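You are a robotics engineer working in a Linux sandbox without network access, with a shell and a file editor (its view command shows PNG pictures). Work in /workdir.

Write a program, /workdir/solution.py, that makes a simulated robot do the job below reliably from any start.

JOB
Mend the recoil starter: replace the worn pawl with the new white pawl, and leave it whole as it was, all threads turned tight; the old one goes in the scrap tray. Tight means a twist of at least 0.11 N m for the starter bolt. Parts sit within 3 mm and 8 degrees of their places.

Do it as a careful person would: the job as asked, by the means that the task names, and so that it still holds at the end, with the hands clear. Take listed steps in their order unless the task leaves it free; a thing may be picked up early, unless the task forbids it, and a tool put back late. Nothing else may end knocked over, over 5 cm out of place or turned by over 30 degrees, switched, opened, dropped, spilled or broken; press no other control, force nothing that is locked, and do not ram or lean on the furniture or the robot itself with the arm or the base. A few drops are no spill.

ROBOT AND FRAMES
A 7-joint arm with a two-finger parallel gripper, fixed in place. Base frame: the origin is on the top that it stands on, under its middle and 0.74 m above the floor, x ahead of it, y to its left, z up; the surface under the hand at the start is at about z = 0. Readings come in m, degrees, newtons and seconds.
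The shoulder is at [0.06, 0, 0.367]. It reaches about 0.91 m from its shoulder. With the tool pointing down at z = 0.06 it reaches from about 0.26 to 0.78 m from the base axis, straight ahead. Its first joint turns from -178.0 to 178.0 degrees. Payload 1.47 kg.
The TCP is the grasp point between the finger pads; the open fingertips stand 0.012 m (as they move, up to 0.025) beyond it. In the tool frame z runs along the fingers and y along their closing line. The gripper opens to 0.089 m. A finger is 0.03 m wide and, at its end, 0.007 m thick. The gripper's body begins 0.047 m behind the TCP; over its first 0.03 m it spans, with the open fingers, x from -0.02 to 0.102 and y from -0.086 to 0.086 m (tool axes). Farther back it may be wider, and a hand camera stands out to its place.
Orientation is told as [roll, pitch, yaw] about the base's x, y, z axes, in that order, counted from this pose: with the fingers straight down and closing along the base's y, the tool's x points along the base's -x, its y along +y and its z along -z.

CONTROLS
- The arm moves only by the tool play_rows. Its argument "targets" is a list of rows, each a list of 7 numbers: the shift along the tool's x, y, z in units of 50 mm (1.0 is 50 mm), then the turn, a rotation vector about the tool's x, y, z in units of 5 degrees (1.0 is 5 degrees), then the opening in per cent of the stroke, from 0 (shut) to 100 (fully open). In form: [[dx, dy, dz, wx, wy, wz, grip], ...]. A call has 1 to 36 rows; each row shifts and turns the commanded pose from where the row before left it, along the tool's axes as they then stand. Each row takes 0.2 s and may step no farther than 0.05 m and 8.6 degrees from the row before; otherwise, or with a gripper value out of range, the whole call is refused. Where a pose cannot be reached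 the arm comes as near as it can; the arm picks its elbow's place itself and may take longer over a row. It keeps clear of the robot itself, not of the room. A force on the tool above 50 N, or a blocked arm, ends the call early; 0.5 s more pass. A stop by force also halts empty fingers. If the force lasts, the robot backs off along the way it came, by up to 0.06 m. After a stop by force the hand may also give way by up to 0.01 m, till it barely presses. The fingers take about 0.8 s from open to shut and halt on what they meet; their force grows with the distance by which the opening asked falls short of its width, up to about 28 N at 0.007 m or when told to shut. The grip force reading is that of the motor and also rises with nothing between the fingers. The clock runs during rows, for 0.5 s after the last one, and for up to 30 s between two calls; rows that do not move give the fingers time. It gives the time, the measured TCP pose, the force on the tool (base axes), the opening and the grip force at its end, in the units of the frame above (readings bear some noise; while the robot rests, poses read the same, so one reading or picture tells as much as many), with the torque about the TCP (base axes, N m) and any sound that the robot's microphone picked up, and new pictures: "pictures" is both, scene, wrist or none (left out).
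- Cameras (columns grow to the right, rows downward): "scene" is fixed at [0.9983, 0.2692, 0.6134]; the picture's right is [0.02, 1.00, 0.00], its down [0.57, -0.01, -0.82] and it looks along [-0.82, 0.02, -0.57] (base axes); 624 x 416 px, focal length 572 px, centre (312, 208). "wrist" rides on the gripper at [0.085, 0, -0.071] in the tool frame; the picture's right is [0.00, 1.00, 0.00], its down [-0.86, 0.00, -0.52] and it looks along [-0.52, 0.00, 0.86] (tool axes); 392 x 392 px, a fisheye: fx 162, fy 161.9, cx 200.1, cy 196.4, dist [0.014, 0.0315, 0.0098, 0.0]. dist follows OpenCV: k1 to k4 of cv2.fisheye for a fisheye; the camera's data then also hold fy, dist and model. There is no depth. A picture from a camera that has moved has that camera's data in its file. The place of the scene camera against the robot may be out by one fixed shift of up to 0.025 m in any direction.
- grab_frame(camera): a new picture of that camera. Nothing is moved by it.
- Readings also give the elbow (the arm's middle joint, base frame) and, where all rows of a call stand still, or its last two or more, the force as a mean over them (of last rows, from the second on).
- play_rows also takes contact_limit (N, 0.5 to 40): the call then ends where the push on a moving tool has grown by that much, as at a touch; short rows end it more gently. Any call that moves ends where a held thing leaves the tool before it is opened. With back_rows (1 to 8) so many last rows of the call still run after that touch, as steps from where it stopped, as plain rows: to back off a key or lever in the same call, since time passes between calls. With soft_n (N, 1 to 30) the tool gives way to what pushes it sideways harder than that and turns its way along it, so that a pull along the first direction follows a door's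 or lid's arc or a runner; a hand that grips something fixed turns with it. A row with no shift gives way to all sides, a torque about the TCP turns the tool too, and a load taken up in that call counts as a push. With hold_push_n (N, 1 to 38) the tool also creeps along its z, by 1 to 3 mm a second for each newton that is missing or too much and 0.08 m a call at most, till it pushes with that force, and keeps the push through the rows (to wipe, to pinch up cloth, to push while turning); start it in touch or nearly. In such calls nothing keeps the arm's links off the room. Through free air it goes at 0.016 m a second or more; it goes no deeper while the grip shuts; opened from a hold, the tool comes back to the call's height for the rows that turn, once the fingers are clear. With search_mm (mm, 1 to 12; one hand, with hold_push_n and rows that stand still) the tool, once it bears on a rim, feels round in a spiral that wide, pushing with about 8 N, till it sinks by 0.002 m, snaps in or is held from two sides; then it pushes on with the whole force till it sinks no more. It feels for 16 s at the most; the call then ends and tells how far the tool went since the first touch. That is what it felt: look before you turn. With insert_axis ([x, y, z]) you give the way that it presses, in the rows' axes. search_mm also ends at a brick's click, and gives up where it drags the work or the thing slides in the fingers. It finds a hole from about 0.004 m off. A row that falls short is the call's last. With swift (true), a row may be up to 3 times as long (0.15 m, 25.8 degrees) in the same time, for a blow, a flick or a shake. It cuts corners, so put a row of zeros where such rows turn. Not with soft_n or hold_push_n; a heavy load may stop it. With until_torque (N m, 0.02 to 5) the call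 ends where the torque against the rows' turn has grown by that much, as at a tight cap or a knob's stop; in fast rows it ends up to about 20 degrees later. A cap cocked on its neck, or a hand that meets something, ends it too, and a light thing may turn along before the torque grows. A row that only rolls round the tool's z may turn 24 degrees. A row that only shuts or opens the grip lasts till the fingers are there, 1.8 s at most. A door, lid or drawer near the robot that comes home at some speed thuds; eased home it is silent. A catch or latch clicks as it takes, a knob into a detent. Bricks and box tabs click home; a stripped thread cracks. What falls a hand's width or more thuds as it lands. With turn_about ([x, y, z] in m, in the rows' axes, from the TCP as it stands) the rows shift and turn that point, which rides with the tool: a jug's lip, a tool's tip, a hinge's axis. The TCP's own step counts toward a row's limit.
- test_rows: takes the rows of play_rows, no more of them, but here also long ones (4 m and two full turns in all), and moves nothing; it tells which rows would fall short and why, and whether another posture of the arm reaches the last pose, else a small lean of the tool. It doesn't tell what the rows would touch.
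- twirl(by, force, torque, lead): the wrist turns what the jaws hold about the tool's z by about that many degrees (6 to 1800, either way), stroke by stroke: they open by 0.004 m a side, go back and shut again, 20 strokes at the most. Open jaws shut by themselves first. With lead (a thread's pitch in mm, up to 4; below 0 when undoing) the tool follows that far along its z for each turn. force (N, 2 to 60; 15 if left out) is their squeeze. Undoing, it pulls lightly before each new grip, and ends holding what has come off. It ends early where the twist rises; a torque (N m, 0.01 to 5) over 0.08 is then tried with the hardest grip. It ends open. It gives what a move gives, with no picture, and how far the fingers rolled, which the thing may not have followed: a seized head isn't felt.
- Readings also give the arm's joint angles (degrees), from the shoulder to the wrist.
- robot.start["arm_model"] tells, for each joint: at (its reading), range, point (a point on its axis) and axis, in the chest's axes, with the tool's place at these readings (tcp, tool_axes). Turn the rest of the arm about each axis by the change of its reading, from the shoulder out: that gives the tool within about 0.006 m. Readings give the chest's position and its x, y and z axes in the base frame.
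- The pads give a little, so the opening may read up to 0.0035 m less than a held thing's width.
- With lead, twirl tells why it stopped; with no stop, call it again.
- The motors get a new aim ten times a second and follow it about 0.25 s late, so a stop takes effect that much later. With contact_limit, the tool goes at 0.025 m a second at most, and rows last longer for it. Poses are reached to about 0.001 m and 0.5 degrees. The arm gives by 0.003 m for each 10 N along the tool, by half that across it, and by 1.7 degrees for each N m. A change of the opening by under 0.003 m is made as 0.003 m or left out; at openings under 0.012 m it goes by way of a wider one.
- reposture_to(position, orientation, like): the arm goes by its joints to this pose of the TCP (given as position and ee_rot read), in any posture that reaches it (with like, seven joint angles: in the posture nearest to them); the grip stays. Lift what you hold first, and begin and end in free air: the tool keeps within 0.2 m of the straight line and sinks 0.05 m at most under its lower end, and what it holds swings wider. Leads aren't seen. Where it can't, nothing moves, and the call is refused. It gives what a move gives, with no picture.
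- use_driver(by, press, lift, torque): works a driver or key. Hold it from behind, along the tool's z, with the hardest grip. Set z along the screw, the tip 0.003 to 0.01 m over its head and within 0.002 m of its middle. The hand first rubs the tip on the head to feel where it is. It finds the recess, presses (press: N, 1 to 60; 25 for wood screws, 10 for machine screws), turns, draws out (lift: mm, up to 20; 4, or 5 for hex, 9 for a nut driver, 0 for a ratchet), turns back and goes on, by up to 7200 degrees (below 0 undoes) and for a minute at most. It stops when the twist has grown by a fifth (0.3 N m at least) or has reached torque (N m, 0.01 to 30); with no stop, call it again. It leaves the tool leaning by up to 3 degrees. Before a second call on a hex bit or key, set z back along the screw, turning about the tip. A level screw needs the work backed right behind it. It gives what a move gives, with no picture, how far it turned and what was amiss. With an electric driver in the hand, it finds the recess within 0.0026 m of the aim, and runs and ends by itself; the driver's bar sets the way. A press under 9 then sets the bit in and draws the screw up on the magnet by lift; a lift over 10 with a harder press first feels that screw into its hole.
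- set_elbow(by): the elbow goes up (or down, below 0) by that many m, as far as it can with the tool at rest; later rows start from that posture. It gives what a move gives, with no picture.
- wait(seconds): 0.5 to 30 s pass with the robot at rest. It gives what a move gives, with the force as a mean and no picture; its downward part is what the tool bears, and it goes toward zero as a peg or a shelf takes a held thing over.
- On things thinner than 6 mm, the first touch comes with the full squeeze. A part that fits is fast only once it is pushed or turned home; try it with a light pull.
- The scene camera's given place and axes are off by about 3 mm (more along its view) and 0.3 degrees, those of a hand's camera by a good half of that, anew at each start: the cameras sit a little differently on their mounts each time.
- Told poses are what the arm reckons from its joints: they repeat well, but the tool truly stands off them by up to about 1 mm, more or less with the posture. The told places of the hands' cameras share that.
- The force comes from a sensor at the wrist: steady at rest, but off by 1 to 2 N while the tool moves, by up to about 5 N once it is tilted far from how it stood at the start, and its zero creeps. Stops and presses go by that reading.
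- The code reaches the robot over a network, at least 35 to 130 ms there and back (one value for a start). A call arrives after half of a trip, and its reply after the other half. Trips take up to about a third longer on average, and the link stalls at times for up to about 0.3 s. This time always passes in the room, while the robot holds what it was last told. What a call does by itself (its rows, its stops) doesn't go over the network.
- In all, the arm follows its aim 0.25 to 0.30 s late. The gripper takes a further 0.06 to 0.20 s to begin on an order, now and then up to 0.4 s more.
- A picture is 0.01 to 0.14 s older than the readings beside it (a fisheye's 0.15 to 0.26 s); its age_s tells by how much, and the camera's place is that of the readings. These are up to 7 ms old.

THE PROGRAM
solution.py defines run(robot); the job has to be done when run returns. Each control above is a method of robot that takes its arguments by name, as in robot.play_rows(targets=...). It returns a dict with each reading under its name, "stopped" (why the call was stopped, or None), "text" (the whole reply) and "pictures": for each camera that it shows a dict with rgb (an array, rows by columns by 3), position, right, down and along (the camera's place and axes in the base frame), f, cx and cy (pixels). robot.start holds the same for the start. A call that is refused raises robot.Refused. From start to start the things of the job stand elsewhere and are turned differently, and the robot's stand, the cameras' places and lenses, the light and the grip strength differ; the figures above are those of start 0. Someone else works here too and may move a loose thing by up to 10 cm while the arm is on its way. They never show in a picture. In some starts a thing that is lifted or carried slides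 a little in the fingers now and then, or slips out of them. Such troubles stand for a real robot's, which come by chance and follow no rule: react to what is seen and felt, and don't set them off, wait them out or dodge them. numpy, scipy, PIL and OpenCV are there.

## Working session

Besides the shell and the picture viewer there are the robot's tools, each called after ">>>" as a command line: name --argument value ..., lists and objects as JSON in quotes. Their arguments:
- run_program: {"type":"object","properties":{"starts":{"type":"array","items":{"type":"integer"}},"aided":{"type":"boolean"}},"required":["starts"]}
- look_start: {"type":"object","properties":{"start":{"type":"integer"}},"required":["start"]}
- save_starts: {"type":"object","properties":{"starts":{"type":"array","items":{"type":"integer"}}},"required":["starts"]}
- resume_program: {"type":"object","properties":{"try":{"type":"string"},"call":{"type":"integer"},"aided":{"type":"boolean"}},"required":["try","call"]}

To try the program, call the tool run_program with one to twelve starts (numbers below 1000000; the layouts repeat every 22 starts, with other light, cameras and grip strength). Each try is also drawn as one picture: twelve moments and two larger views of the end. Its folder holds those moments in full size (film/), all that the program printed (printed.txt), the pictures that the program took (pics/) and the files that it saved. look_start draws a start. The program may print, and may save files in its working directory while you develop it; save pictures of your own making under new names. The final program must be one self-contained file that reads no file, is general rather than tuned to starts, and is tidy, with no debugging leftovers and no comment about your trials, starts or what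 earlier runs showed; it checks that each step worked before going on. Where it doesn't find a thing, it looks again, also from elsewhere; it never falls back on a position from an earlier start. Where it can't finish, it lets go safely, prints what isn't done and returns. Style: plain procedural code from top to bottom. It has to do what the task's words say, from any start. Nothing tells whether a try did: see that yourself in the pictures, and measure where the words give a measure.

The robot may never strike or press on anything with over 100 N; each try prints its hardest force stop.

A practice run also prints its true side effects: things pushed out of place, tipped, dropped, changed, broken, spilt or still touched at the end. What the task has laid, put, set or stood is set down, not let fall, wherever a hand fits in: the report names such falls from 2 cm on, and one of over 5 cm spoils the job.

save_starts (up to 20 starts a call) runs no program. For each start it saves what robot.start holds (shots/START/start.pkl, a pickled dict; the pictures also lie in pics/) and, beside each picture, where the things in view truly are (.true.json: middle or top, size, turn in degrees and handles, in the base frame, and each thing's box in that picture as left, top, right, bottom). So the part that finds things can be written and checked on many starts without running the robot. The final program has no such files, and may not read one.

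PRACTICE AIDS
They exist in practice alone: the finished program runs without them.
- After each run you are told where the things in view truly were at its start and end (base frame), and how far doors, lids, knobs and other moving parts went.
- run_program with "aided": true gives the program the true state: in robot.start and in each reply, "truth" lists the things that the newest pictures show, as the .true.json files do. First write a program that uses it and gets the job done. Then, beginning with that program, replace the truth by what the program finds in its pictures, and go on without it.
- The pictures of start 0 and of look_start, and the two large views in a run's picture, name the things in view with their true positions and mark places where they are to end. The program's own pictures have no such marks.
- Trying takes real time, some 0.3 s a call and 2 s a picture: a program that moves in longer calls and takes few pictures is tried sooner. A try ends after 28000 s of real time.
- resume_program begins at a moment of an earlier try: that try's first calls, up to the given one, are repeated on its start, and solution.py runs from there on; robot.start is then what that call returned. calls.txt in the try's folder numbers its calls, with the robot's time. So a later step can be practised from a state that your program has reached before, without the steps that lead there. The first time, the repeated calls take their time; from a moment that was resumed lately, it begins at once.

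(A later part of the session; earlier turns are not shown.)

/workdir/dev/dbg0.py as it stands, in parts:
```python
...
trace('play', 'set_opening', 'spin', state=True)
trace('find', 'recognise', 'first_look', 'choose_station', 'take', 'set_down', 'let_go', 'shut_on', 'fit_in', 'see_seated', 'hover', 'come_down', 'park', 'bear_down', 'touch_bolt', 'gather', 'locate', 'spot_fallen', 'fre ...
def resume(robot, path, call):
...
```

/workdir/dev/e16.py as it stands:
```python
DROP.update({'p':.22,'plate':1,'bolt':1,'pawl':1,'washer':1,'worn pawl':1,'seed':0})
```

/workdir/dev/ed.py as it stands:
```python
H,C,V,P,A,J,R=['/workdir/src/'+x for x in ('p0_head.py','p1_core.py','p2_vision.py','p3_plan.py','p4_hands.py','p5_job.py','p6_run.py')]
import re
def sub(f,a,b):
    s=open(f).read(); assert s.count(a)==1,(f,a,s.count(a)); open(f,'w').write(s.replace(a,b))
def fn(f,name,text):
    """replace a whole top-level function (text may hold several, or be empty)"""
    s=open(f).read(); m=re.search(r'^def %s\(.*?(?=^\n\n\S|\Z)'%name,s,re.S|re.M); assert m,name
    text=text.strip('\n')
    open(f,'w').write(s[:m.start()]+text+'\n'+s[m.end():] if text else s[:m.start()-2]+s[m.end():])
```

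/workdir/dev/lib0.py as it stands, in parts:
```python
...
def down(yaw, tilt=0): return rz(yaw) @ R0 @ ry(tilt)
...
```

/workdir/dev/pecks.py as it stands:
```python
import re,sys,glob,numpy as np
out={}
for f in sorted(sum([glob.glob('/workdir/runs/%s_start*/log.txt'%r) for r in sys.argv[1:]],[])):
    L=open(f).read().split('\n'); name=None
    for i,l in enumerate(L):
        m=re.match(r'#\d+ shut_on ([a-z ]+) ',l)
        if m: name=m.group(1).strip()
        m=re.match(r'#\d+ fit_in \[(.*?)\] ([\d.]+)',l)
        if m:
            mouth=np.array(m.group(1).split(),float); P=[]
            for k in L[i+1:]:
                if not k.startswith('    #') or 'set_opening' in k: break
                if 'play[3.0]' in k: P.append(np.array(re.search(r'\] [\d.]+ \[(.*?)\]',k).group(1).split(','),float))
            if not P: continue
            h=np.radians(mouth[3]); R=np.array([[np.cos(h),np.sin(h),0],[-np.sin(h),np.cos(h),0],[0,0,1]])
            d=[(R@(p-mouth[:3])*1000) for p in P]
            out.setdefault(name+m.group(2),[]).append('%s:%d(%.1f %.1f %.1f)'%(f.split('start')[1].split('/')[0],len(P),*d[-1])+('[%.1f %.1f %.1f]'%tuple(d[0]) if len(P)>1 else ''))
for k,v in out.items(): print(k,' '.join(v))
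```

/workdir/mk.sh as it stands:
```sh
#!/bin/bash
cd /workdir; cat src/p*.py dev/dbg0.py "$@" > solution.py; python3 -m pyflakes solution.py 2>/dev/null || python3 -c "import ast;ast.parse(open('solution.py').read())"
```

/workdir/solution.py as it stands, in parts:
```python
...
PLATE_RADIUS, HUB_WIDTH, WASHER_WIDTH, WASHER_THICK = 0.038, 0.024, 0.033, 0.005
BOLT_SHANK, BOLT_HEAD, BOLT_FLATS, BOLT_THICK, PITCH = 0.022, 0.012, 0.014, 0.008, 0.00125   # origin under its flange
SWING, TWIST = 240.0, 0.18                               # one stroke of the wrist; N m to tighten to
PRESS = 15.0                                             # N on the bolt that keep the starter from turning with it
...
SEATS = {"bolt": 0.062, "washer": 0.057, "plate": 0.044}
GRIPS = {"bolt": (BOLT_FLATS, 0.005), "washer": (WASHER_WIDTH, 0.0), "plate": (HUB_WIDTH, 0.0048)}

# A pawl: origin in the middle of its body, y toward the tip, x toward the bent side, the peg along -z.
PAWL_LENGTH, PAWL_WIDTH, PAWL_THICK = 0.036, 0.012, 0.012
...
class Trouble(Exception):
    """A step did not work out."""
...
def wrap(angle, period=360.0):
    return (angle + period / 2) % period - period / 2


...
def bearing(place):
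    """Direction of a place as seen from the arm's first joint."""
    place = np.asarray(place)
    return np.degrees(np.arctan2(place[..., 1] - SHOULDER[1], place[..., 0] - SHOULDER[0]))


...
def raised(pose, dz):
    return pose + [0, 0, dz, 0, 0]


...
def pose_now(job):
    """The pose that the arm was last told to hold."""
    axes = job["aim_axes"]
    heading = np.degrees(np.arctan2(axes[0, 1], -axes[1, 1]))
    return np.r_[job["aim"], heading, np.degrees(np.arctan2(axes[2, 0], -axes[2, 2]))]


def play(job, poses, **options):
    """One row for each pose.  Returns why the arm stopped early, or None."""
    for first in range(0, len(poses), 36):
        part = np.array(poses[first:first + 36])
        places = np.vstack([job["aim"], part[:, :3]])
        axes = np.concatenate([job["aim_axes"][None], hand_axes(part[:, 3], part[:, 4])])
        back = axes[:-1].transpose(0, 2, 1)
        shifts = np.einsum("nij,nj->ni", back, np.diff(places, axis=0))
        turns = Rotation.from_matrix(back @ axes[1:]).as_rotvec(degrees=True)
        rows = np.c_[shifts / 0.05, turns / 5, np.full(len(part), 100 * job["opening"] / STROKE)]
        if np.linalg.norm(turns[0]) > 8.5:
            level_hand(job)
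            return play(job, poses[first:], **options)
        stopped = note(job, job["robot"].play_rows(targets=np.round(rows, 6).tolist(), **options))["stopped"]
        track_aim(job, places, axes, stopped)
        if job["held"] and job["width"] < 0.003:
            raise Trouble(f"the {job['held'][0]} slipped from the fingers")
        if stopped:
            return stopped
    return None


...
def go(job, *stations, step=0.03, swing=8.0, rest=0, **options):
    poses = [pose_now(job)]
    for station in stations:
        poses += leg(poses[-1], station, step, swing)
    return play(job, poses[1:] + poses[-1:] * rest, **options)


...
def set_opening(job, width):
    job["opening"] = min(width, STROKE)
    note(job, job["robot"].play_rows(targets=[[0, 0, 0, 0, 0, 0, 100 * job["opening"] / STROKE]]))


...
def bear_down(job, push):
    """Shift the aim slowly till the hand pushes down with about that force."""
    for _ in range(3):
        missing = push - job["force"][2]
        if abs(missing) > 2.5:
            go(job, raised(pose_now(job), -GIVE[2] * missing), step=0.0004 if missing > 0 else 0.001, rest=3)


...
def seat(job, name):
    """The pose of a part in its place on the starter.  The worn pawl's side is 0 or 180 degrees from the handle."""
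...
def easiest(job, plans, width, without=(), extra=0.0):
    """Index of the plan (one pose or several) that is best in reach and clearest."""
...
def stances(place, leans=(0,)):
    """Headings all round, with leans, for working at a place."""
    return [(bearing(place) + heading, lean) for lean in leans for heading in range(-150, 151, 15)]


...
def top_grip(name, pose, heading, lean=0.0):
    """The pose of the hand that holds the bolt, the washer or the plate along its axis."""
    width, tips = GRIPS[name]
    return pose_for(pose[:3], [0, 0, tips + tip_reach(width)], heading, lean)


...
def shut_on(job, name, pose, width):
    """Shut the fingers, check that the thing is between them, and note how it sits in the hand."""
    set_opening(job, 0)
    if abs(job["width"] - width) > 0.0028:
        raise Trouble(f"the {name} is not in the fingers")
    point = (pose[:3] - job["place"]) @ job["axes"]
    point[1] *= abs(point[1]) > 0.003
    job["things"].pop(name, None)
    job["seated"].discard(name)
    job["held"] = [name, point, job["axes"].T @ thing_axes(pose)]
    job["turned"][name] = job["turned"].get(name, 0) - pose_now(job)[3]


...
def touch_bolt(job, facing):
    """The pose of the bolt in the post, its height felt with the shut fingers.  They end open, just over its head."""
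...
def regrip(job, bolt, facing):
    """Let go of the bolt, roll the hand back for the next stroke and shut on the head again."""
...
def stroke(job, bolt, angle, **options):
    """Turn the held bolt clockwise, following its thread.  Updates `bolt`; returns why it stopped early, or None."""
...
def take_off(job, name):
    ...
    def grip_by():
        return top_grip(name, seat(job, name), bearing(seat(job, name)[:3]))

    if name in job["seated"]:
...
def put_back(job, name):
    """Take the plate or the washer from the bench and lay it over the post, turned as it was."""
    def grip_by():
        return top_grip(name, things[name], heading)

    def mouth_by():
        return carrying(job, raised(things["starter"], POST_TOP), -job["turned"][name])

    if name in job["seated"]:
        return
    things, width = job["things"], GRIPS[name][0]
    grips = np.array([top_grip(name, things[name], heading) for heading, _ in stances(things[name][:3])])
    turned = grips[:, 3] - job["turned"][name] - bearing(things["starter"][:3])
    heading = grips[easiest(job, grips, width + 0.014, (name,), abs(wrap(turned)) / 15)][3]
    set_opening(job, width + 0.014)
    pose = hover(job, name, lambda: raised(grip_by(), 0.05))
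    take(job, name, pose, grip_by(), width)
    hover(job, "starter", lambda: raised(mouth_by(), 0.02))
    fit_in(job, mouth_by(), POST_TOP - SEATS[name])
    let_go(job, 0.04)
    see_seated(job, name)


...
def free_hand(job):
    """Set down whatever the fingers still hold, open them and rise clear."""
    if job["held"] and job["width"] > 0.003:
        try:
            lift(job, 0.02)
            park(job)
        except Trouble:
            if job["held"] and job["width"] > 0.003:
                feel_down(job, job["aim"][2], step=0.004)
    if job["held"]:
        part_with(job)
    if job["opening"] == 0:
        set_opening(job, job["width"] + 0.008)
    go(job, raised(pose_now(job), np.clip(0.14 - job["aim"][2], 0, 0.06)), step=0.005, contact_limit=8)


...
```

```bash
cd /workdir && ./lg 027_start11 'INJECT washer' 'STEP tell' 170 | grep -v "set_opening.* w 0.08\|free_hand\|gather\|locate\| find\|#.* recognise\|#.*spot_f" | sed 's/ M .* w / w /' | head -70
```

```text
INJECT washer
 #169 play 324.8 [0.3848, 0.071, 0.102] [12.6 0.1] err [-0. 0.1 0.3] F [-0.6, 0.3, 0.1] w 0.0 injected
PRINT Trying again: the washer slipped from the fingers
 #170 set_opening 325.8 [0.3848, 0.071, 0.102] [12.6 0.1] err [-0. 0.1 0.3] F [-0.4, 0.2, 0.3] w 0.0079 
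 #171 play[8] 328.0 [0.3849, 0.0709, 0.1404] [12.6 0.1] err [ 0.1 -0. 0.3] F [-0.4, 0.2, 0.2] w 0.0079 
 #173 play 331.6 [0.3459, 0.0552, 0.1294] [10.9 0. ] err [-0.5 0.1 0.4] F [-0.5, 0.1, 0.6] w 0.0888 
 #175 play 333.4 [0.2829, 0.0805, 0.1292] [20. -0.] err [ 0.2 -0.5 0.2] F [-0.5, 0.1, 0.3] w 0.0888 
 #177 play 336.7 [0.3126, 0.1015, 0.1287] [-54. 0.] err [ 0.1 0.5 -0.2] F [-0.3, 0.0, 0.5] w 0.0888 
 T brake washer [0.387, 0.074, 0.049] -12.0 0 [0.046, 0.051]
 = spot_fallen ([ 0.3879 0.0739 0.0469 277.0055 1.9752], 0.8650)
#178 hover starter <lambda>
 #179 play 340.5 [0.3126, 0.1014, 0.1287] [-54. 0.] err [ 0.1 0.4 -0.2] F [-0.3, -0.1, 0.3] w 0.0888 
 = hover [ 0.3592 0.0577 -0. 340.2279 0. ]
 #181 set_opening 341.9 [0.3126, 0.1014, 0.1286] [-54. 0.] err [ 0.1 0.4 -0.3] F [-0.4, 0.1, 0.4] w 0.0451 
 #182 play 346.7 [0.3878, 0.0742, 0.1064] [52. -1.4] err [-0.4 -0.1 -0.2] F [-0.4, 0.1, 0.2] w 0.0451 
#182 take washer [ 0.3879 0.0739 0.0469 277.0055 1.9752] [ 0.3882 0.0744 0.0716 412.0055 -1.3966] 0.0330
#182 come_down washer [ 0.3882 0.0744 0.0716 412.0055 -1.3966]
 #183 play[4] 349.1 [0.3878, 0.0747, 0.0711] [52. -1.4] err [-0.4 0.3 -0.4] F [-0.2, 0.0, 0.3] w 0.0451 
#183 shut_on washer [ 0.3879 0.0739 0.0469 277.0055 1.9752] 0.0330
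 #184 set_opening 350.3 [0.3878, 0.0747, 0.0713] [52. -1.4] err [-0.4 0.3 -0.2] F [-0.3, 0.1, 0.4] w 0.0331 
 #185 play[5] 351.4 [0.3878, 0.0746, 0.0862] [52. -1.4] err [-0.3 0.2 -0.3] F [-0.3, 0.3, 0.2] w 0.0331 
#185 park
#185 set_down [ 0.4833 0.1364 0.0244 17.8628 -3.3011]
 #186 play 355.0 [0.4833, 0.1362, 0.0964] [17.9 -3.3] err [ 0. -0.2 -0.1] F [-0.1, 0.2, 0.0] w 0.0331 
 #187 play[8] 357.8 [0.4839, 0.1364, 0.0446] [17.9 -3.3] err [ 0.5 -0. 0.2] F [-0.2, 0.0, 0.2] w 0.0331 
 #188 play[3.0] 360.0 [0.4835, 0.1364, 0.026] [17.9 -3.3] err [ 0.1 -0. 0.2] F [0.2, 0.4, 1.0] w 0.0331 stopped in row 9
#188 let_go
 #189 set_opening 361.0 [0.4834, 0.1363, 0.0258] [17.9 -3.3] err [ 0. -0.1 0. ] F [-0.2, 0.1, 0.4] w 0.0451 
 #190 play 362.2 [0.484, 0.1363, 0.0506] [17.9 -3.3] err [ 0.5 -0.1 -0.2] F [-0.7, 0.1, -0.1] w 0.0451 
 T recoil starter [0.367, 0.055, 0.031] -20.0 0 [0.0, 0.061]
 T brake washer [0.387, 0.074, 0.049] -12.0 0 [0.046, 0.051]
STEP take_off plate call 190
 #191 set_opening 363.2 [0.4838, 0.1364, 0.0503] [17.9 -3.3] err [ 0.3 0. -0.5] F [-0.3, 0.1, 0.3] w 0.0384 
#191 hover starter <lambda>
 #192 play 366.2 [0.359, 0.0581, 0.1091] [10.9 -0. ] err [-0.2 0.3 0.1] F [-0.2, 0.2, -0.2] w 0.0384 
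 = hover [ 0.3598 0.0582 0.0003 340.209 0. ]
#193 come_down plate [ 0.3598 0.0582 0.0742 10.9869 0. ]
 #194 play[4] 368.7 [0.3603, 0.0585, 0.0738] [11. 0.] err [ 0.4 0.2 -0.3] F [-0.5, 0.0, 0.5] w 0.0384 
#194 shut_on plate [ 0.3598 0.0582 0.0443 340.209 0. ] 0.0240
 #195 set_opening 369.8 [0.36, 0.0581, 0.0736] [11. 0.] err [ 0.1 -0.2 -0.5] F [-0.4, 0.1, 0.5] w 0.0256 
INJECT plate
 #199 play[5] 374.4 [0.3601, 0.058, 0.083] [11. 0.] err [ 0.2 -0.2 0.3] F [-0.4, 0.0, 0.7] w 0.0139 injected
PRINT Trying again: the plate does not come away
 #200 play[5] 375.5 [0.36, 0.0583, 0.0827] [11. 0.] err [ 0.1 0.1 -0. ] F [-0.4, 0.1, 0.3] w 0.0137 stopped in row 2
 #201 play[3.0] 376.4 [0.3601, 0.0583, 0.0827] [11. 0.] err [0.1 0.1 0.2] F [-0.4, 0.0, 0.3] w 0.0137 stopped in row 2
 #202 set_opening 377.6 [0.3601, 0.0583, 0.0826] [11. 0.] err [0.1 0.1 0.1] F [-0.1, 0.1, 0.3] w 0.0216 
 #203 play[8] 380.5 [0.3601, 0.058, 0.14] [11. 0.] err [ 0.1 -0.2 0. ] F [-0.4, 0.0, 0.2] w 0.0216 
 #205 play 384.1 [0.3211, 0.0443, 0.129] [9.6 0. ] err [-0. 0.1 0. ] F [-0.1, 0.1, 0.3] w 0.0883 
 #207 play 386.8 [0.2737, 0.1532, 0.1293] [-40.6 0. ] err [0.6 0.4 0.3] F [-0.4, -0.2, 0.5] w 0.0883 
 #209 play 389.3 [0.3099, 0.0997, 0.1288] [-71. -0.] err [ 0.1 -0. -0.2] F [-0.4, 0.2, 0.2] w 0.0883 
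 T guide plate [0.359, 0.058, 0.051] -25.0 0 [0.044, 0.057]
 = spot_fallen ([ 0.3595 0.0579 0.0429 131.7933 0.4389], 0.9233)
#210 hover starter <lambda>
 #211 play 392.5 [0.3099, 0.0997, 0.1288] [-71. -0.] err [ 0.1 -0. -0.2] F [-0.6, 0.2, 0.2] w 0.0883 
 = hover [ 0.3594 0.0581 0.0001 338.0248 0. ]
 #213 set_opening 393.9 [0.3099, 0.0997, 0.1288] [-71. -0.] err [ 0.1 -0. -0.2] F [-0.4, 0.0, 0.2] w 0.0376 
#213 hover starter <lambda>
 #214 play 398.1 [0.3598, 0.0584, 0.1093] [11. -0.] err [0.3 0.2 0.3] F [-0.4, 0.0, 0.2] w 0.0376 
 = hover [ 0.3594 0.058 0.0006 338.0201 0. ]
#215 come_down plate [ 0.3594 0.058 0.0745 10.9629 0. ]
 #216 play[4] 400.6 [0.3601, 0.0582, 0.0746] [11. 0.] err [0.6 0.2 0.1] F [-0.7, 0.2, 0.3] w 0.0376 
#216 shut_on plate [ 0.3594 0.058 0.0446 338.0201 0. ] 0.0240
 #217 set_opening 401.8 [0.3599, 0.0582, 0.0747] [11. 0.] err [0.4 0.2 0.2] F [-0.3, 0.2, 0.6] w 0.0252 
 #218 play[5] 403.4 [0.3593, 0.0581, 0.0977] [11. 0.] err [-0.2 0.1 0.1] F [-0.5, 0.1, -0.5] w 0.0252 
#218 park
#218 set_down [0.5466 0.0561 0.0301 6.573 0. ]
 #219 play 406.8 [0.5471, 0.056, 0.1049] [ 6.6 -0. ] err [ 0.4 -0.1 -0.1] F [-0.3, -0.1, 0.0] w 0.0252 
 #220 play[8] 409.6 [0.5471, 0.0559, 0.0496] [6.6 0. ] err [ 0.4 -0.1 -0.5] F [-0.4, 0.4, -0.3] w 0.0252 
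 #221 play[3.0] 411.9 [0.5474, 0.0565, 0.0303] [6.6 0. ] err [ 0.6 0.4 -0. ] F [-0.3, 0.3, -0.4] w 0.024 stopped in row 9
#221 let_go
```

```bash
cd /workdir; cat > /tmp/x.py <<'E'
exec(open('/workdir/dev/ed.py').read())
sub(C,'''        if job["held"] and job["width"] < 0.003:
''','''        if job["held"] and not holding(job):
''')
sub(C,'''def play(job''','''def holding(job):
    """Whether the fingers still stand as wide as the thing that they took."""
    return bool(job["held"]) and job["width"] > job["held width"] - 0.004


def play(job''')
sub(A,'''    job["turned"][name] = job["turned"].get''','''    job["held width"] = job["width"]
    job["turned"][name] = job["turned"].get''')
sub(R,'''    if job["held"] and job["width"] > 0.003:
        try''','''    if holding(job):
        try''')
sub(R,'if job["held"] and job["width"] > 0.003:','if holding(job):')
sub(J,'''        return top_grip(name, seat(job, name), bearing(seat(job, name)[:3]))
''','''        home = seat(job, name)
        return top_grip(name, home, bearing(home) + wrap(home[3] - bearing(home), FACET))
''')
sub(J,'''    grips = np.array([top_grip(name, things[name], heading) for heading, _ in stances(things[name][:3])])
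    turned = grips[:, 3] - job["turned"][name] - bearing(things["starter"][:3])
    heading = grips[easiest(job, grips, width + 0.014, (name,), abs(wrap(turned)) / 15)][3]
''','''    ends = things["starter"][3] + np.arange(0, 360, FACET)
    plans = [[top_grip(name, things[name], end + job["turned"][name]), raised(top_grip(name, seat(job, name), end), 0.03)]
             for end in ends]
    heading = plans[easiest(job, plans, width + 0.014, (name,), abs(wrap(ends - bearing(things["starter"]))) / 60)][0][3]
''')
sub(H,"SWING, TWIST = 240.0","FACET = 45.0                                             # the plate's hub sits best in the fingers at these steps\nSWING, TWIST = 240.0")
E
python3 /tmp/x.py; echo "DROP.update({'p':.15,'plate':1,'bolt':1,'pawl':0,'washer':1,'worn pawl':0,'seed':1})" > dev/e16.py; ./mk.sh dev/e16.py && cd /tmp && python3 -c "exec(open('/workdir/solution.py').read())" && echo ok
```

```text
ok
```

>>> run_program --starts '[1,7,8,14,16,17]' --aided true

```text
start 1: the program ran to its end; ended at 650 s after 343 calls; force stops 0; side effects: none; picture: runs/028_start1/film.png
truly, at the start (base frame, m): recoil starter middle [0.483, 0.21, 0.031], turned 112.0 degrees; white pawl middle [0.283, 0.196, 0.011], turned 94.0 degrees; guide plate middle [0.486, 0.203, 0.051], turned 112.0 degrees; brake washer middle [0.486, 0.203, 0.059], turned 112.0 degrees; starter bolt middle [0.486, 0.203, 0.057], turned 112.0 degrees; scrap top [0.211, 0.287, 0.004], turned -28.0 degrees; scrap tray middle [0.211, 0.287, 0.015], turned -28.0 degrees; pawl block middle [0.079, 0.278, 0.008], turned 177.0 degrees
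truly, at the end (base frame, m): recoil starter middle [0.485, 0.21, 0.031], turned 111.0 degrees; white pawl middle [0.509, 0.18, 0.032], turned -69.0 degrees; guide plate middle [0.488, 0.202, 0.051], turned 119.0 degrees; brake washer middle [0.488, 0.202, 0.059], turned 111.0 degrees; starter bolt middle [0.488, 0.203, 0.057], turned -133.0 degrees; worn pawl middle [0.212, 0.288, 0.011], turned -132.0 degrees; scrap top [0.211, 0.287, 0.004], turned -28.0 degrees; starter leaflet middle [0.471, -0.056, 0.133], turned 175.0 degrees; scrap tray middle [0.211, 0.287, 0.015], turned -28.0 degrees; length of timber middle [0.765, -0.053, 0.019], turned -96.0 degrees; pawl block middle [0.08, 0.277, 0.008], turned 177.0 degrees
bolt slipped from the fingers
plate slipped from the fingers
The starter is mended.

start 7: the program ran to its end; ended at 838 s after 413 calls; force stops 0; side effects: none; picture: runs/028_start7/film.png
truly, at the start (base frame, m): recoil starter middle [0.377, 0.257, 0.031], turned 35.0 degrees; white pawl middle [0.576, 0.325, 0.011], turned 83.0 degrees; guide plate middle [0.371, 0.252, 0.051], turned 35.0 degrees; brake washer middle [0.371, 0.252, 0.059], turned 35.0 degrees; starter bolt middle [0.371, 0.252, 0.057], turned 35.0 degrees; worn pawl middle [0.387, 0.279, 0.032], turned 35.0 degrees; scrap top [0.497, 0.511, 0.004], turned 31.0 degrees; pawl block middle [0.542, 0.375, 0.008], turned 31.0 degrees; scrap tray middle [0.497, 0.511, 0.015], turned 31.0 degrees
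truly, at the end (base frame, m): recoil starter middle [0.377, 0.256, 0.031], turned 33.0 degrees; white pawl middle [0.388, 0.278, 0.032], turned 33.0 degrees; guide plate middle [0.37, 0.253, 0.051], turned 31.0 degrees; brake washer middle [0.37, 0.253, 0.059], turned 32.0 degrees; starter bolt middle [0.37, 0.252, 0.057], turned 118.0 degrees; worn pawl middle [0.497, 0.51, 0.011], turned -40.0 degrees; scrap top [0.497, 0.511, 0.004], turned 31.0 degrees; pawl block middle [0.542, 0.375, 0.008], turned 30.0 degrees; scrap tray middle [0.497, 0.511, 0.015], turned 31.0 degrees; starter leaflet middle [0.038, 0.533, 0.133], turned 23.0 degrees
bolt slipped from the fingers
plate slipped from the fingers
pawl slipped from the fingers
The starter is mended.

start 8: the program ran to its end; ended at 629 s after 322 calls; force stops 0; side effects: none; picture: runs/028_start8/film.png
truly, at the start (base frame, m): recoil starter middle [0.302, 0.331, 0.031], turned 31.0 degrees; white pawl middle [0.547, 0.359, 0.011], turned -172.0 degrees; guide plate middle [0.295, 0.327, 0.051], turned 31.0 degrees; brake washer middle [0.295, 0.327, 0.059], turned 31.0 degrees; starter bolt middle [0.295, 0.327, 0.057], turned 31.0 degrees; worn pawl middle [0.314, 0.352, 0.032], turned 31.0 degrees; scrap top [0.43, 0.542, 0.004], turned 37.0 degrees; starter leaflet middle [-0.017, 0.468, 0.133], turned 26.0 degrees; scrap tray middle [0.43, 0.542, 0.015], turned 37.0 degrees; pawl block middle [0.491, 0.413, 0.008], turned 37.0 degrees
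truly, at the end (base frame, m): recoil starter middle [0.3, 0.332, 0.031], turned 30.0 degrees; white pawl middle [0.312, 0.353, 0.032], turned 30.0 degrees; guide plate middle [0.293, 0.328, 0.051], turned 30.0 degrees; brake washer middle [0.293, 0.328, 0.059], turned 30.0 degrees; starter bolt middle [0.293, 0.328, 0.057], turned 137.0 degrees; worn pawl middle [0.432, 0.544, 0.011], turned -33.0 degrees; scrap top [0.43, 0.542, 0.004], turned 37.0 degrees; pawl block middle [0.491, 0.412, 0.008], turned 37.0 degrees; scrap tray middle [0.43, 0.542, 0.015], turned 37.0 degrees; starter leaflet middle [-0.017, 0.468, 0.133], turned 26.0 degrees
plate slipped from the fingers
The starter is mended.

start 14: the program ran to its end; ended at 691 s after 364 calls; force stops 0; side effects: none; picture: runs/028_start14/film.png
truly, at the start (base frame, m): recoil starter middle [0.313, 0.152, 0.031], turned 84.0 degrees; white pawl middle [0.32, 0.114, 0.032], turned -96.0 degrees; white pawl middle [0.473, 0.03, 0.011], turned -176.0 degrees; guide plate middle [0.312, 0.144, 0.051], turned 84.0 degrees; brake washer middle [0.312, 0.144, 0.059], turned 84.0 degrees; starter bolt middle [0.312, 0.144, 0.057], turned 84.0 degrees; worn pawl middle [0.303, 0.174, 0.032], turned 84.0 degrees; scrap top [0.625, 0.277, 0.004], turned 8.0 degrees; starter leaflet middle [0.317, 0.483, 0.133], turned 10.0 degrees; scrap tray middle [0.625, 0.277, 0.015], turned 8.0 degrees; pawl block middle [0.615, 0.134, 0.008], turned 8.0 degrees
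truly, at the end (base frame, m): recoil starter middle [0.313, 0.152, 0.031], turned 85.0 degrees; white pawl middle [0.303, 0.175, 0.032], turned 83.0 degrees; guide plate middle [0.312, 0.145, 0.051], turned 84.0 degrees; brake washer middle [0.312, 0.144, 0.059], turned 106.0 degrees; starter bolt middle [0.312, 0.144, 0.057], turned -156.0 degrees; worn pawl middle [0.622, 0.277, 0.011], turned 118.0 degrees; scrap top [0.625, 0.277, 0.004], turned 8.0 degrees; pawl block middle [0.614, 0.133, 0.008], turned 7.0 degrees; starter leaflet middle [0.317, 0.483, 0.133], turned 10.0 degrees; scrap tray middle [0.625, 0.277, 0.015], turned 8.0 degrees
bolt slipped from the fingers
plate slipped from the fingers
The starter is mended.

start 16: the program ran to its end; ended at 780 s after 408 calls; force stops 0; side effects: none; picture: runs/028_start16/film.png
truly, at the start (base frame, m): recoil starter middle [0.253, -0.161, 0.031], turned -80.0 degrees; white pawl middle [0.41, -0.34, 0.011], turned 152.0 degrees; guide plate middle [0.252, -0.153, 0.051], turned -80.0 degrees; brake washer middle [0.252, -0.153, 0.059], turned -80.0 degrees; starter bolt middle [0.252, -0.153, 0.057], turned -80.0 degrees; scrap top [0.592, -0.328, 0.004], turned -45.0 degrees; pawl block middle [0.472, -0.407, 0.008], turned -45.0 degrees; scrap tray middle [0.592, -0.328, 0.015], turned -45.0 degrees; starter leaflet middle [0.545, 0.039, 0.133], turned -53.0 degrees
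truly, at the end (base frame, m): recoil starter middle [0.247, -0.161, 0.031], turned -126.0 degrees; guide plate middle [0.252, -0.154, 0.051], turned -128.0 degrees; brake washer middle [0.252, -0.154, 0.059], turned -128.0 degrees; starter bolt middle [0.251, -0.154, 0.057], turned -5.0 degrees; worn pawl middle [0.594, -0.329, 0.011], turned -120.0 degrees; scrap top [0.592, -0.328, 0.004], turned -45.0 degrees; starter leaflet middle [0.545, 0.039, 0.133], turned -53.0 degrees; pawl block middle [0.472, -0.407, 0.008], turned -45.0 degrees; scrap tray middle [0.592, -0.328, 0.015], turned -45.0 degrees
washer slipped from the fingers
plate slipped from the fingers
plate slipped from the fingers
bolt slipped from the fingers
The starter is mended.

start 17: the program ran to its end; ended at 675 s after 341 calls; force stops 0; side effects: none; picture: runs/028_start17/film.png
truly, at the start (base frame, m): recoil starter middle [0.302, 0.129, 0.031], turned 47.0 degrees; white pawl middle [0.519, -0.028, 0.011], turned -116.0 degrees; guide plate middle [0.297, 0.123, 0.051], turned 47.0 degrees; brake washer middle [0.297, 0.123, 0.059], turned 47.0 degrees; starter bolt middle [0.297, 0.123, 0.057], turned 47.0 degrees; scrap top [0.565, 0.129, 0.004], turned -86.0 degrees; scrap tray middle [0.565, 0.129, 0.015], turned -86.0 degrees; pawl block middle [0.656, 0.091, 0.008], turned 3.0 degrees; starter leaflet middle [0.367, 0.453, 0.133], turned 4.0 degrees
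truly, at the end (base frame, m): recoil starter middle [0.304, 0.13, 0.031], turned 47.0 degrees; guide plate middle [0.298, 0.124, 0.051], turned 50.0 degrees; brake washer middle [0.298, 0.124, 0.059], turned 46.0 degrees; starter bolt middle [0.298, 0.124, 0.057], turned 155.0 degrees; worn pawl middle [0.568, 0.114, 0.01], turned -173.0 degrees; scrap top [0.565, 0.129, 0.004], turned -86.0 degrees; scrap tray middle [0.565, 0.129, 0.015], turned -86.0 degrees; starter leaflet middle [0.367, 0.453, 0.133], turned 4.0 degrees; pawl block middle [0.656, 0.091, 0.008], turned 3.0 degrees; length of timber middle [-0.059, 0.354, 0.019], turned 90.0 degrees
plate slipped from the fingers
washer slipped from the fingers
bolt slipped from the fingers
The starter is mended.
```

```bash
cd /workdir && grep -E "STEP|INJECT|PRINT|T recoil" runs/028_start16/log.txt | awk '/T recoil/{printf " [%s]\n",$7;next}{printf "%s; ",$0}' | cut -c1-200; ./lg 028_start16 'STEP tighten' | sed 's/err \[[^]]*\]//' | tail -48 | head -40;  grep -E "T brake" runs/028_start14/log.txt
```

```text
STEP survey call 0;  [-80.0]
STEP lay_ready pawl call 25;  [-80.0]
STEP stand_bolt call 57;  [-80.0]
STEP take_off washer call 119; INJECT washer; PRINT Trying again: the washer slipped from the fingers;  [-80.0]
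STEP take_off plate call 142; INJECT plate; PRINT Trying again: the plate slipped from the fingers;  [-80.0]
STEP tell_worn call 174;  [-79.0]
STEP scrap_pawl call 178;  [-79.0]
STEP fit_pawl call 194;  [-80.0]
STEP put_back plate call 240; PRINT Trying again: the plate slipped from the fingers;  [-80.0]
STEP put_back washer call 285;  [-80.0]
STEP insert_bolt call 303; INJECT bolt; PRINT Trying again: the bolt slipped from the fingers;  [-80.0]
STEP tighten_bolt call 326;  [-126.0]
STEP free_hand call 404;  [-126.0]
PRINT The starter is mended.; 
 #370 spin[24] 721.5 [0.2504, -0.1527, 0.0939] [70.1 -0. ]  F [-0.5, 0.3, 0.0] M -0.01 w 0.028 
 #371 play[4] 722.3 [0.2506, -0.1529, 0.0933] [70.1 0. ]  F [-0.5, 0.1, 0.1] M 0.0 w 0.028 
 #372 set_opening 723.5 [0.2505, -0.1529, 0.0933] [70.1 0. ]  F [-1.0, -0.1, 0.6] M 0.01 w 0.014 
 #373 spin[8, 7.5, 0.06] 732.6 [0.2502, -0.1526, 0.0917] [-155.9 -0. ]  F [-0.3, 0.3, 0.5] M 0.0 w 0.014 stopped in row 33: the torque g
#373 bear_down 15.0000
 #374 play 736.0 [0.2503, -0.1526, 0.0912] [-155.9 -0. ]  F [-3.6, 3.1, 12.5] M -0.02 w 0.014 
 #375 play 737.6 [0.2502, -0.1528, 0.0903] [-155.9 -0. ]  F [-3.5, 3.5, 12.7] M -0.03 w 0.014 
 #376 spin[2] 738.5 [0.2505, -0.1527, 0.0897] [-159.9 -0. ]  F [-3.9, 2.2, 10.0] M 0.12 w 0.0145 
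 #377 spin[2] 739.5 [0.251, -0.1528, 0.0897] [-163.9 -0. ]  F [-2.7, 2.8, 10.1] M 0.13 w 0.0145 
 #378 spin[2] 740.5 [0.2517, -0.1535, 0.0898] [-167.9 -0. ]  F [-1.7, 2.7, 9.2] M 0.19 w 0.0145 
 #379 spin[2] 741.5 [0.2521, -0.154, 0.0897] [-171.9 -0. ]  F [-0.1, 1.6, 7.7] M 0.17 w 0.0145 
 #380 spin[2] 742.5 [0.2521, -0.1539, 0.0895] [-175.9 -0. ]  F [-1.2, -0.1, 7.2] M 0.18 w 0.0145 
 #381 spin[2] 743.4 [0.2524, -0.1542, 0.0888] [-179.9 -0. ]  F [-1.3, -0.6, 7.0] M 0.17 w 0.0147 
 #382 spin[2] 744.4 [0.2515, -0.1538, 0.0889] [176.1 -0. ]  F [1.1, 1.6, 5.0] M 0.15 w 0.0147 
 #383 spin[2] 745.4 [0.2516, -0.1538, 0.0888] [172.1 -0. ]  F [-1.0, 1.5, 6.6] M 0.15 w 0.0147 
 #384 spin[2] 746.5 [0.2515, -0.1539, 0.0886] [175.1 -0. ]  F [1.4, 2.1, 6.4] M 0.14 w 0.0145 
#384 bear_down 0
 #385 play 748.0 [0.2507, -0.1536, 0.0884] [175.1 -0. ]  F [0.3, -0.3, -0.1] M 0.1 w 0.0145 
 #386 set_opening 749.2 [0.2507, -0.1535, 0.0883] [175.1 -0. ]  F [-0.4, -0.1, -0.2] M 0.0 w 0.028 
 #387 spin[24] 751.8 [0.25, -0.1532, 0.0888] [55.1 0. ]  F [0.3, 0.4, 0.0] M -0.03 w 0.028 
 #388 play[4] 752.8 [0.2509, -0.1532, 0.092] [55.1 -0. ]  F [-0.5, -0.1, -0.1] M -0.01 w 0.028 
 #389 set_opening 754.1 [0.25, -0.1531, 0.092] [55.1 -0. ]  F [0.3, -0.2, 0.0] M 0.05 w 0.0145 
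 #390 spin[8, 7.5, 0.06] 756.4 [0.2516, -0.154, 0.0917] [28.7 0. ]  F [-1.9, -1.0, 0.3] M 0.03 w 0.014 stopped in row 7: the torque grew
#390 bear_down 15.0000
 #391 play 760.0 [0.2523, -0.1537, 0.0894] [28.7 0. ]  F [-4.3, 3.4, 12.0] M 0.05 w 0.014 
 #392 play 761.7 [0.2525, -0.1537, 0.0886] [28.7 0. ]  F [-4.2, 4.1, 12.7] M 0.03 w 0.014 
 #393 spin[2] 762.7 [0.2537, -0.1543, 0.0885] [24.7 0. ]  F [-1.1, 0.7, 9.2] M 0.14 w 0.0145 
 #394 spin[2] 763.7 [0.254, -0.1545, 0.0885] [20.7 0. ]  F [-0.5, 0.7, 8.0] M 0.24 w 0.0145 
 #395 spin[2] 764.7 [0.2541, -0.1544, 0.0884] [23.7 0. ]  F [-2.5, -0.4, 10.5] M -0.02 w 0.014 
#395 bear_down 0
 #396 play 766.6 [0.2519, -0.1537, 0.0883] [23.7 0. ]  F [-1.2, 0.5, -0.2] M 0.01 w 0.014 
 #397 set_opening 767.8 [0.2521, -0.1537, 0.0895] [23.7 0. ]  F [-0.4, 0.4, -0.2] M -0.01 w 0.028 
 #398 play 768.6 [0.2518, -0.153, 0.1142] [23.7 0. ]  F [-0.3, 0.0, -0.1] M -0.01 w 0.028 
#398 touch_bolt 0
 #399 set_opening 769.8 [0.2521, -0.1531, 0.1143] [23.7 0. ]  F [-0.2, -0.1, -0.2] M -0.01 w 0.0 
#399 hover starter <lambda>
 #400 play 773.0 [0.2502, -0.1523, 0.1221] [-36.2 0. ]  F [-0.5, 0.0, 0.2] M -0.01 w 0.0 
 = hover [ 0.2515 -0.1543 -0.0002 233.3441 0. ]
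 #402 play[3] 775.8 [0.2512, -0.1545, 0.0984] [-36.3 0. ]  F [0.1, 0.1, 0.9] M -0.01 w 0.0 stopped in row 11
 #403 play 776.6 [0.251, -0.1542, 0.1026] [-36.3 -0. ]  F [-0.2, 0.0, 0.0] M -0.01 w 0.0 
    T brake washer [0.312, 0.144, 0.06] 84.0 0 [0.057, 0.062]
    T brake washer [0.312, 0.144, 0.06] 106.0 0 [0.057, 0.062]
```

```bash
cd /workdir && grep -E "H washer|washer \[|PRINT|INJECT|T guide" runs/028_start14/log.txt | sed 's/  */ /g' | cut -c1-150; grep -h -A1 "shut_on washer" runs/028_*/log.txt | grep -o " w 0.0[0-9]*" | tr '\n' ' '; echo; grep -h -A1 "shut_on plate" runs/028_*/log.txt | grep -o " w 0.0[0-9]*" | tr '\n' ' '; echo; python3 dev/pecks.py 028; ./lg 028_start16 'STEP put_back plate' 'STEP put_back washer' | grep -B8 -A22 PRINT | grep -v "w 0.08" | sed 's/err \[[^]]*\]//'
```

```text
INJECT bolt
PRINT Trying again: the bolt slipped from the fingers
#148 come_down washer [ 0.3122 0.144 0.0816 38.4024 0. ]
#149 shut_on washer [ 0.3122 0.144 0.0569 83.4024 0. ] 0.0330
 T brake washer [0.312, 0.144, 0.06] 84.0 0 [0.057, 0.062]
INJECT plate
PRINT Trying again: the plate slipped from the fingers
 T guide plate [0.392, 0.239, 0.022] 85.0 25 [0.0, 0.044]
 T guide plate [0.392, 0.239, 0.022] 85.0 25 [0.0, 0.044]
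 T guide plate [0.312, 0.144, 0.051] 83.0 0 [0.044, 0.057]
#250 take washer [ 0.4316 0.202 0. 75.6034 0.2828] [ 0.4316 0.202 0.0247 390.37 0. ] 0.0330
#252 shut_on washer [ 0.4316 0.202 -0.0004 75.6034 0.2828] 0.0330
 H washer [ 0.3117 0.1445 0.0808 83.6032 0.424 ] [([0.312, 0.145, 0.084], 106.0, 0)]
 T brake washer [0.312, 0.144, 0.06] 106.0 0 [0.057, 0.062]
PRINT The starter is mended.
 w 0.0328  w 0.0328  w 0.0339  w 0.0336  w 0.034  w 0.034  w 0.0328  w 0.0328  w 0.0328  w 0.0328  w 0.034  w 0.034 
 w 0.024  w 0.0252  w 0.024  w 0.024  w 0.024  w 0.024  w 0.024  w 0.024  w 0.026  w 0.024  w 0.0239  w 0.0239  w 0.024  w 0.024  w 0.0241  w 0.0241  w 0.0241 
bolt0.0110 1:1(0.2 0.1 -14.0) 14:3(-0.2 0.3 -10.4)[0.6 -0.0 -0.8] 16:1(0.2 0.5 -11.1) 17:1(0.2 -0.1 -11.0) 7:1(-0.1 -0.1 -13.9) 8:1(0.0 0.0 -10.9)
pawl0.0050 1:1(-0.6 -0.3 -3.4) 14:1(-0.1 0.1 -3.4) 16:1(1.2 0.4 -5.1) 17:6(-0.7 0.3 -4.5)[0.8 -0.1 -0.4] 7:1(0.6 -0.3 -4.3) 8:2(-0.1 -0.3 -4.8)[-0.6 -0.0 -1.4]
plate0.0170 1:2(0.6 0.1 -17.4)[0.9 0.9 -0.4] 14:1(0.2 0.3 -17.2) 16:1(0.2 0.9 -17.3) 17:1(0.0 0.3 -16.8) 7:1(0.3 0.0 -17.4) 8:1(-0.2 0.0 -17.2)
washer0.0040 1:4(-0.2 -0.9 -4.1)[0.2 -0.4 -1.0] 14:1(-0.2 0.1 -4.3) 16:1(0.1 0.4 -4.6) 7:3(-0.1 0.3 -4.4)[-0.2 0.6 -0.8] 8:1(0.1 -0.4 -4.6)
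bolt0.0130 1:3(-0.1 0.8 -13.6)[0.3 -0.2 -2.3] 14:1(0.8 0.1 -13.5) 7:1(0.2 0.5 -13.6) 8:1(0.2 -0.1 -13.9)
#245 take plate [ 0.457 -0.279 0. -80.1313 -0.1414] [ 0.457 -0.279 0.0299 324.713 0. ] 0.0240
#245 come_down plate [ 0.457 -0.279 0.0299 324.713 0. ]
 #246 play[4] 463.5 [0.4575, -0.2789, 0.0307] [-35.3 0. ]  F [-0.4, -0.2, -0.4] M -0.01 w 0.0385 
#246 shut_on plate [ 0.457 -0.279 0. -80.1313 -0.1414] 0.0240
 #247 set_opening 464.7 [0.4575, -0.2789, 0.0307] [-35.3 0. ]  F [-0.6, -0.1, 0.4] M -0.02 w 0.024 
 #248 play[5] 465.9 [0.4573, -0.2785, 0.0451] [-35.3 0. ]  F [-0.4, 0.2, -1.1] M 0.0 w 0.024 
#248 hover starter <lambda>
 #249 play 468.6 [0.3071, -0.1901, 0.1114] [-34.9 0. ]  F [-0.2, -0.1, -0.5] M -0.01 w 0.0 stopped in row 11: the held thing left t
PRINT Trying again: the plate slipped from the fingers
#249 free_hand
 #250 set_opening 470.0 [0.307, -0.1901, 0.1113] [-34.9 0. ]  F [-0.1, 0.0, -0.6] M -0.02 w 0.008 
 #251 play[8] 471.8 [0.3067, -0.1898, 0.1398] [-34.9 0. ]  F [-0.2, -0.2, -0.3] M -0.01 w 0.008 
#251 gather plate
#252 locate plate
#258 spot_fallen plate . [ 0.3069 -0.1899 0.0807 -80.1312 -0.0704]
 T guide plate [0.339, -0.22, 0.024] -86.0 30 [-0.006, 0.055]
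 = spot_fallen ([ 0.3366 -0.2169 0.0173 123.3001 30.7503], 0.9275)
 = locate [ 0.3366 -0.2169 0.0173 123.3001 30.7503]
 #259 set_opening 485.5 [0.3453, -0.1698, 0.1288] [-135.6 -0. ]  F [0.0, 0.3, -0.2] M -0.01 w 0.0355 
 #260 play 490.4 [0.3447, -0.2299, 0.1052] [-56.7 -30.7]  F [-0.3, -0.3, 0.1] M -0.02 w 0.0355 
 #261 play[8] 492.2 [0.3452, -0.2302, 0.0777] [-56.7 -30.8]  F [-0.2, -0.4, -0.4] M -0.01 w 0.0355 
#261 take plate [ 0.3366 -0.2169 0.0173 123.3001 30.7503] [ 0.345 -0.2296 0.043 303.3001 -30.7503] 0.0240
#261 come_down plate [ 0.345 -0.2296 0.043 303.3001 -30.7503]
 #262 play[4] 494.6 [0.3456, -0.2299, 0.0434] [-56.7 -30.8]  F [-0.3, 0.0, -0.2] M -0.02 w 0.0355 
#262 shut_on plate [ 0.3366 -0.2169 0.0173 123.3001 30.7503] 0.0240
 #263 set_opening 495.8 [0.3456, -0.23, 0.0434] [-56.7 -30.8]  F [-0.3, 0.3, 0.1] M -0.02 w 0.026 
 #264 play[5] 497.0 [0.3456, -0.2301, 0.0584] [-56.7 -30.8]  F [0.0, -0.1, -1.0] M -0.01 w 0.026 
```

```bash
cd /workdir && cat > /tmp/x.py <<'E'
exec(open('/workdir/dev/ed.py').read())
sub(H,"FACET = 45.0                                             # the plate's hub sits best in the fingers at these steps\n","")
sub(H,'"plate": (HUB_WIDTH, 0.0048)}\n','"plate": (HUB_WIDTH, 0.0048)}\nFACETS = {"washer": 30.0, "plate": 45.0}                 # headings this far apart give the same, firmest grip\n')
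sub(H,"240.0, 0.18 ","240.0, 0.16 ")
sub(J,"bearing(home), FACET)","bearing(home), FACETS[name])")
sub(J,"360, FACET)","360, FACETS[name])")
fn(J,'tighten_bolt','''
def nip_up(job, bolt, no_twist):
    """Turn the held bolt on in small steps, pushing so that the starter stays put.  True once the twist is enough."""
    twists = [0.0]
    while np.mean(twists[-2:]) < TWIST and len(twists) < 8:
        bear_down(job, PRESS)
        stroke(job, bolt, 4, pace=2)
        twists.append(job["reply"]["moment"][2] - no_twist)
    stroke(job, bolt, -3, pace=2)
    bear_down(job, 0)
    return np.mean(twists[-2:]) >= TWIST


def tighten_bolt(job):
    """Turn the bolt in till it bears, nip it up, and feel that its head is down."""
    bolt = touch_bolt(job, SWING / 2)
    no_twist = job["robot"].wait(seconds=1)["moment"][2]
    for _ in range(20):
        regrip(job, bolt, SWING / 2)
        near = bolt[2] < seat(job, "bolt")[2] + 0.003
        if stroke(job, bolt, SWING, pace=8 if near else 15, push=PRESS / 2, until_torque=0.06) and nip_up(job, bolt, no_twist):
            set_opening(job, 0.028)
            go(job, raised(pose_now(job), 0.025))
            if touch_bolt(job, 0)[2] > seat(job, "bolt")[2] + 0.0022:
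                raise Trouble("the bolt is tight but stands too high")
            return
    raise Trouble("the bolt does not come tight")
''')
sub('/workdir/dev/dbg0.py',"'swing_home')","'swing_home', 'nip_up')")
E
python3 /tmp/x.py; ./mk.sh dev/e0.py && cd /tmp && python3 -c "exec(open('/workdir/solution.py').read())" && echo ok
```

```text
ok
```

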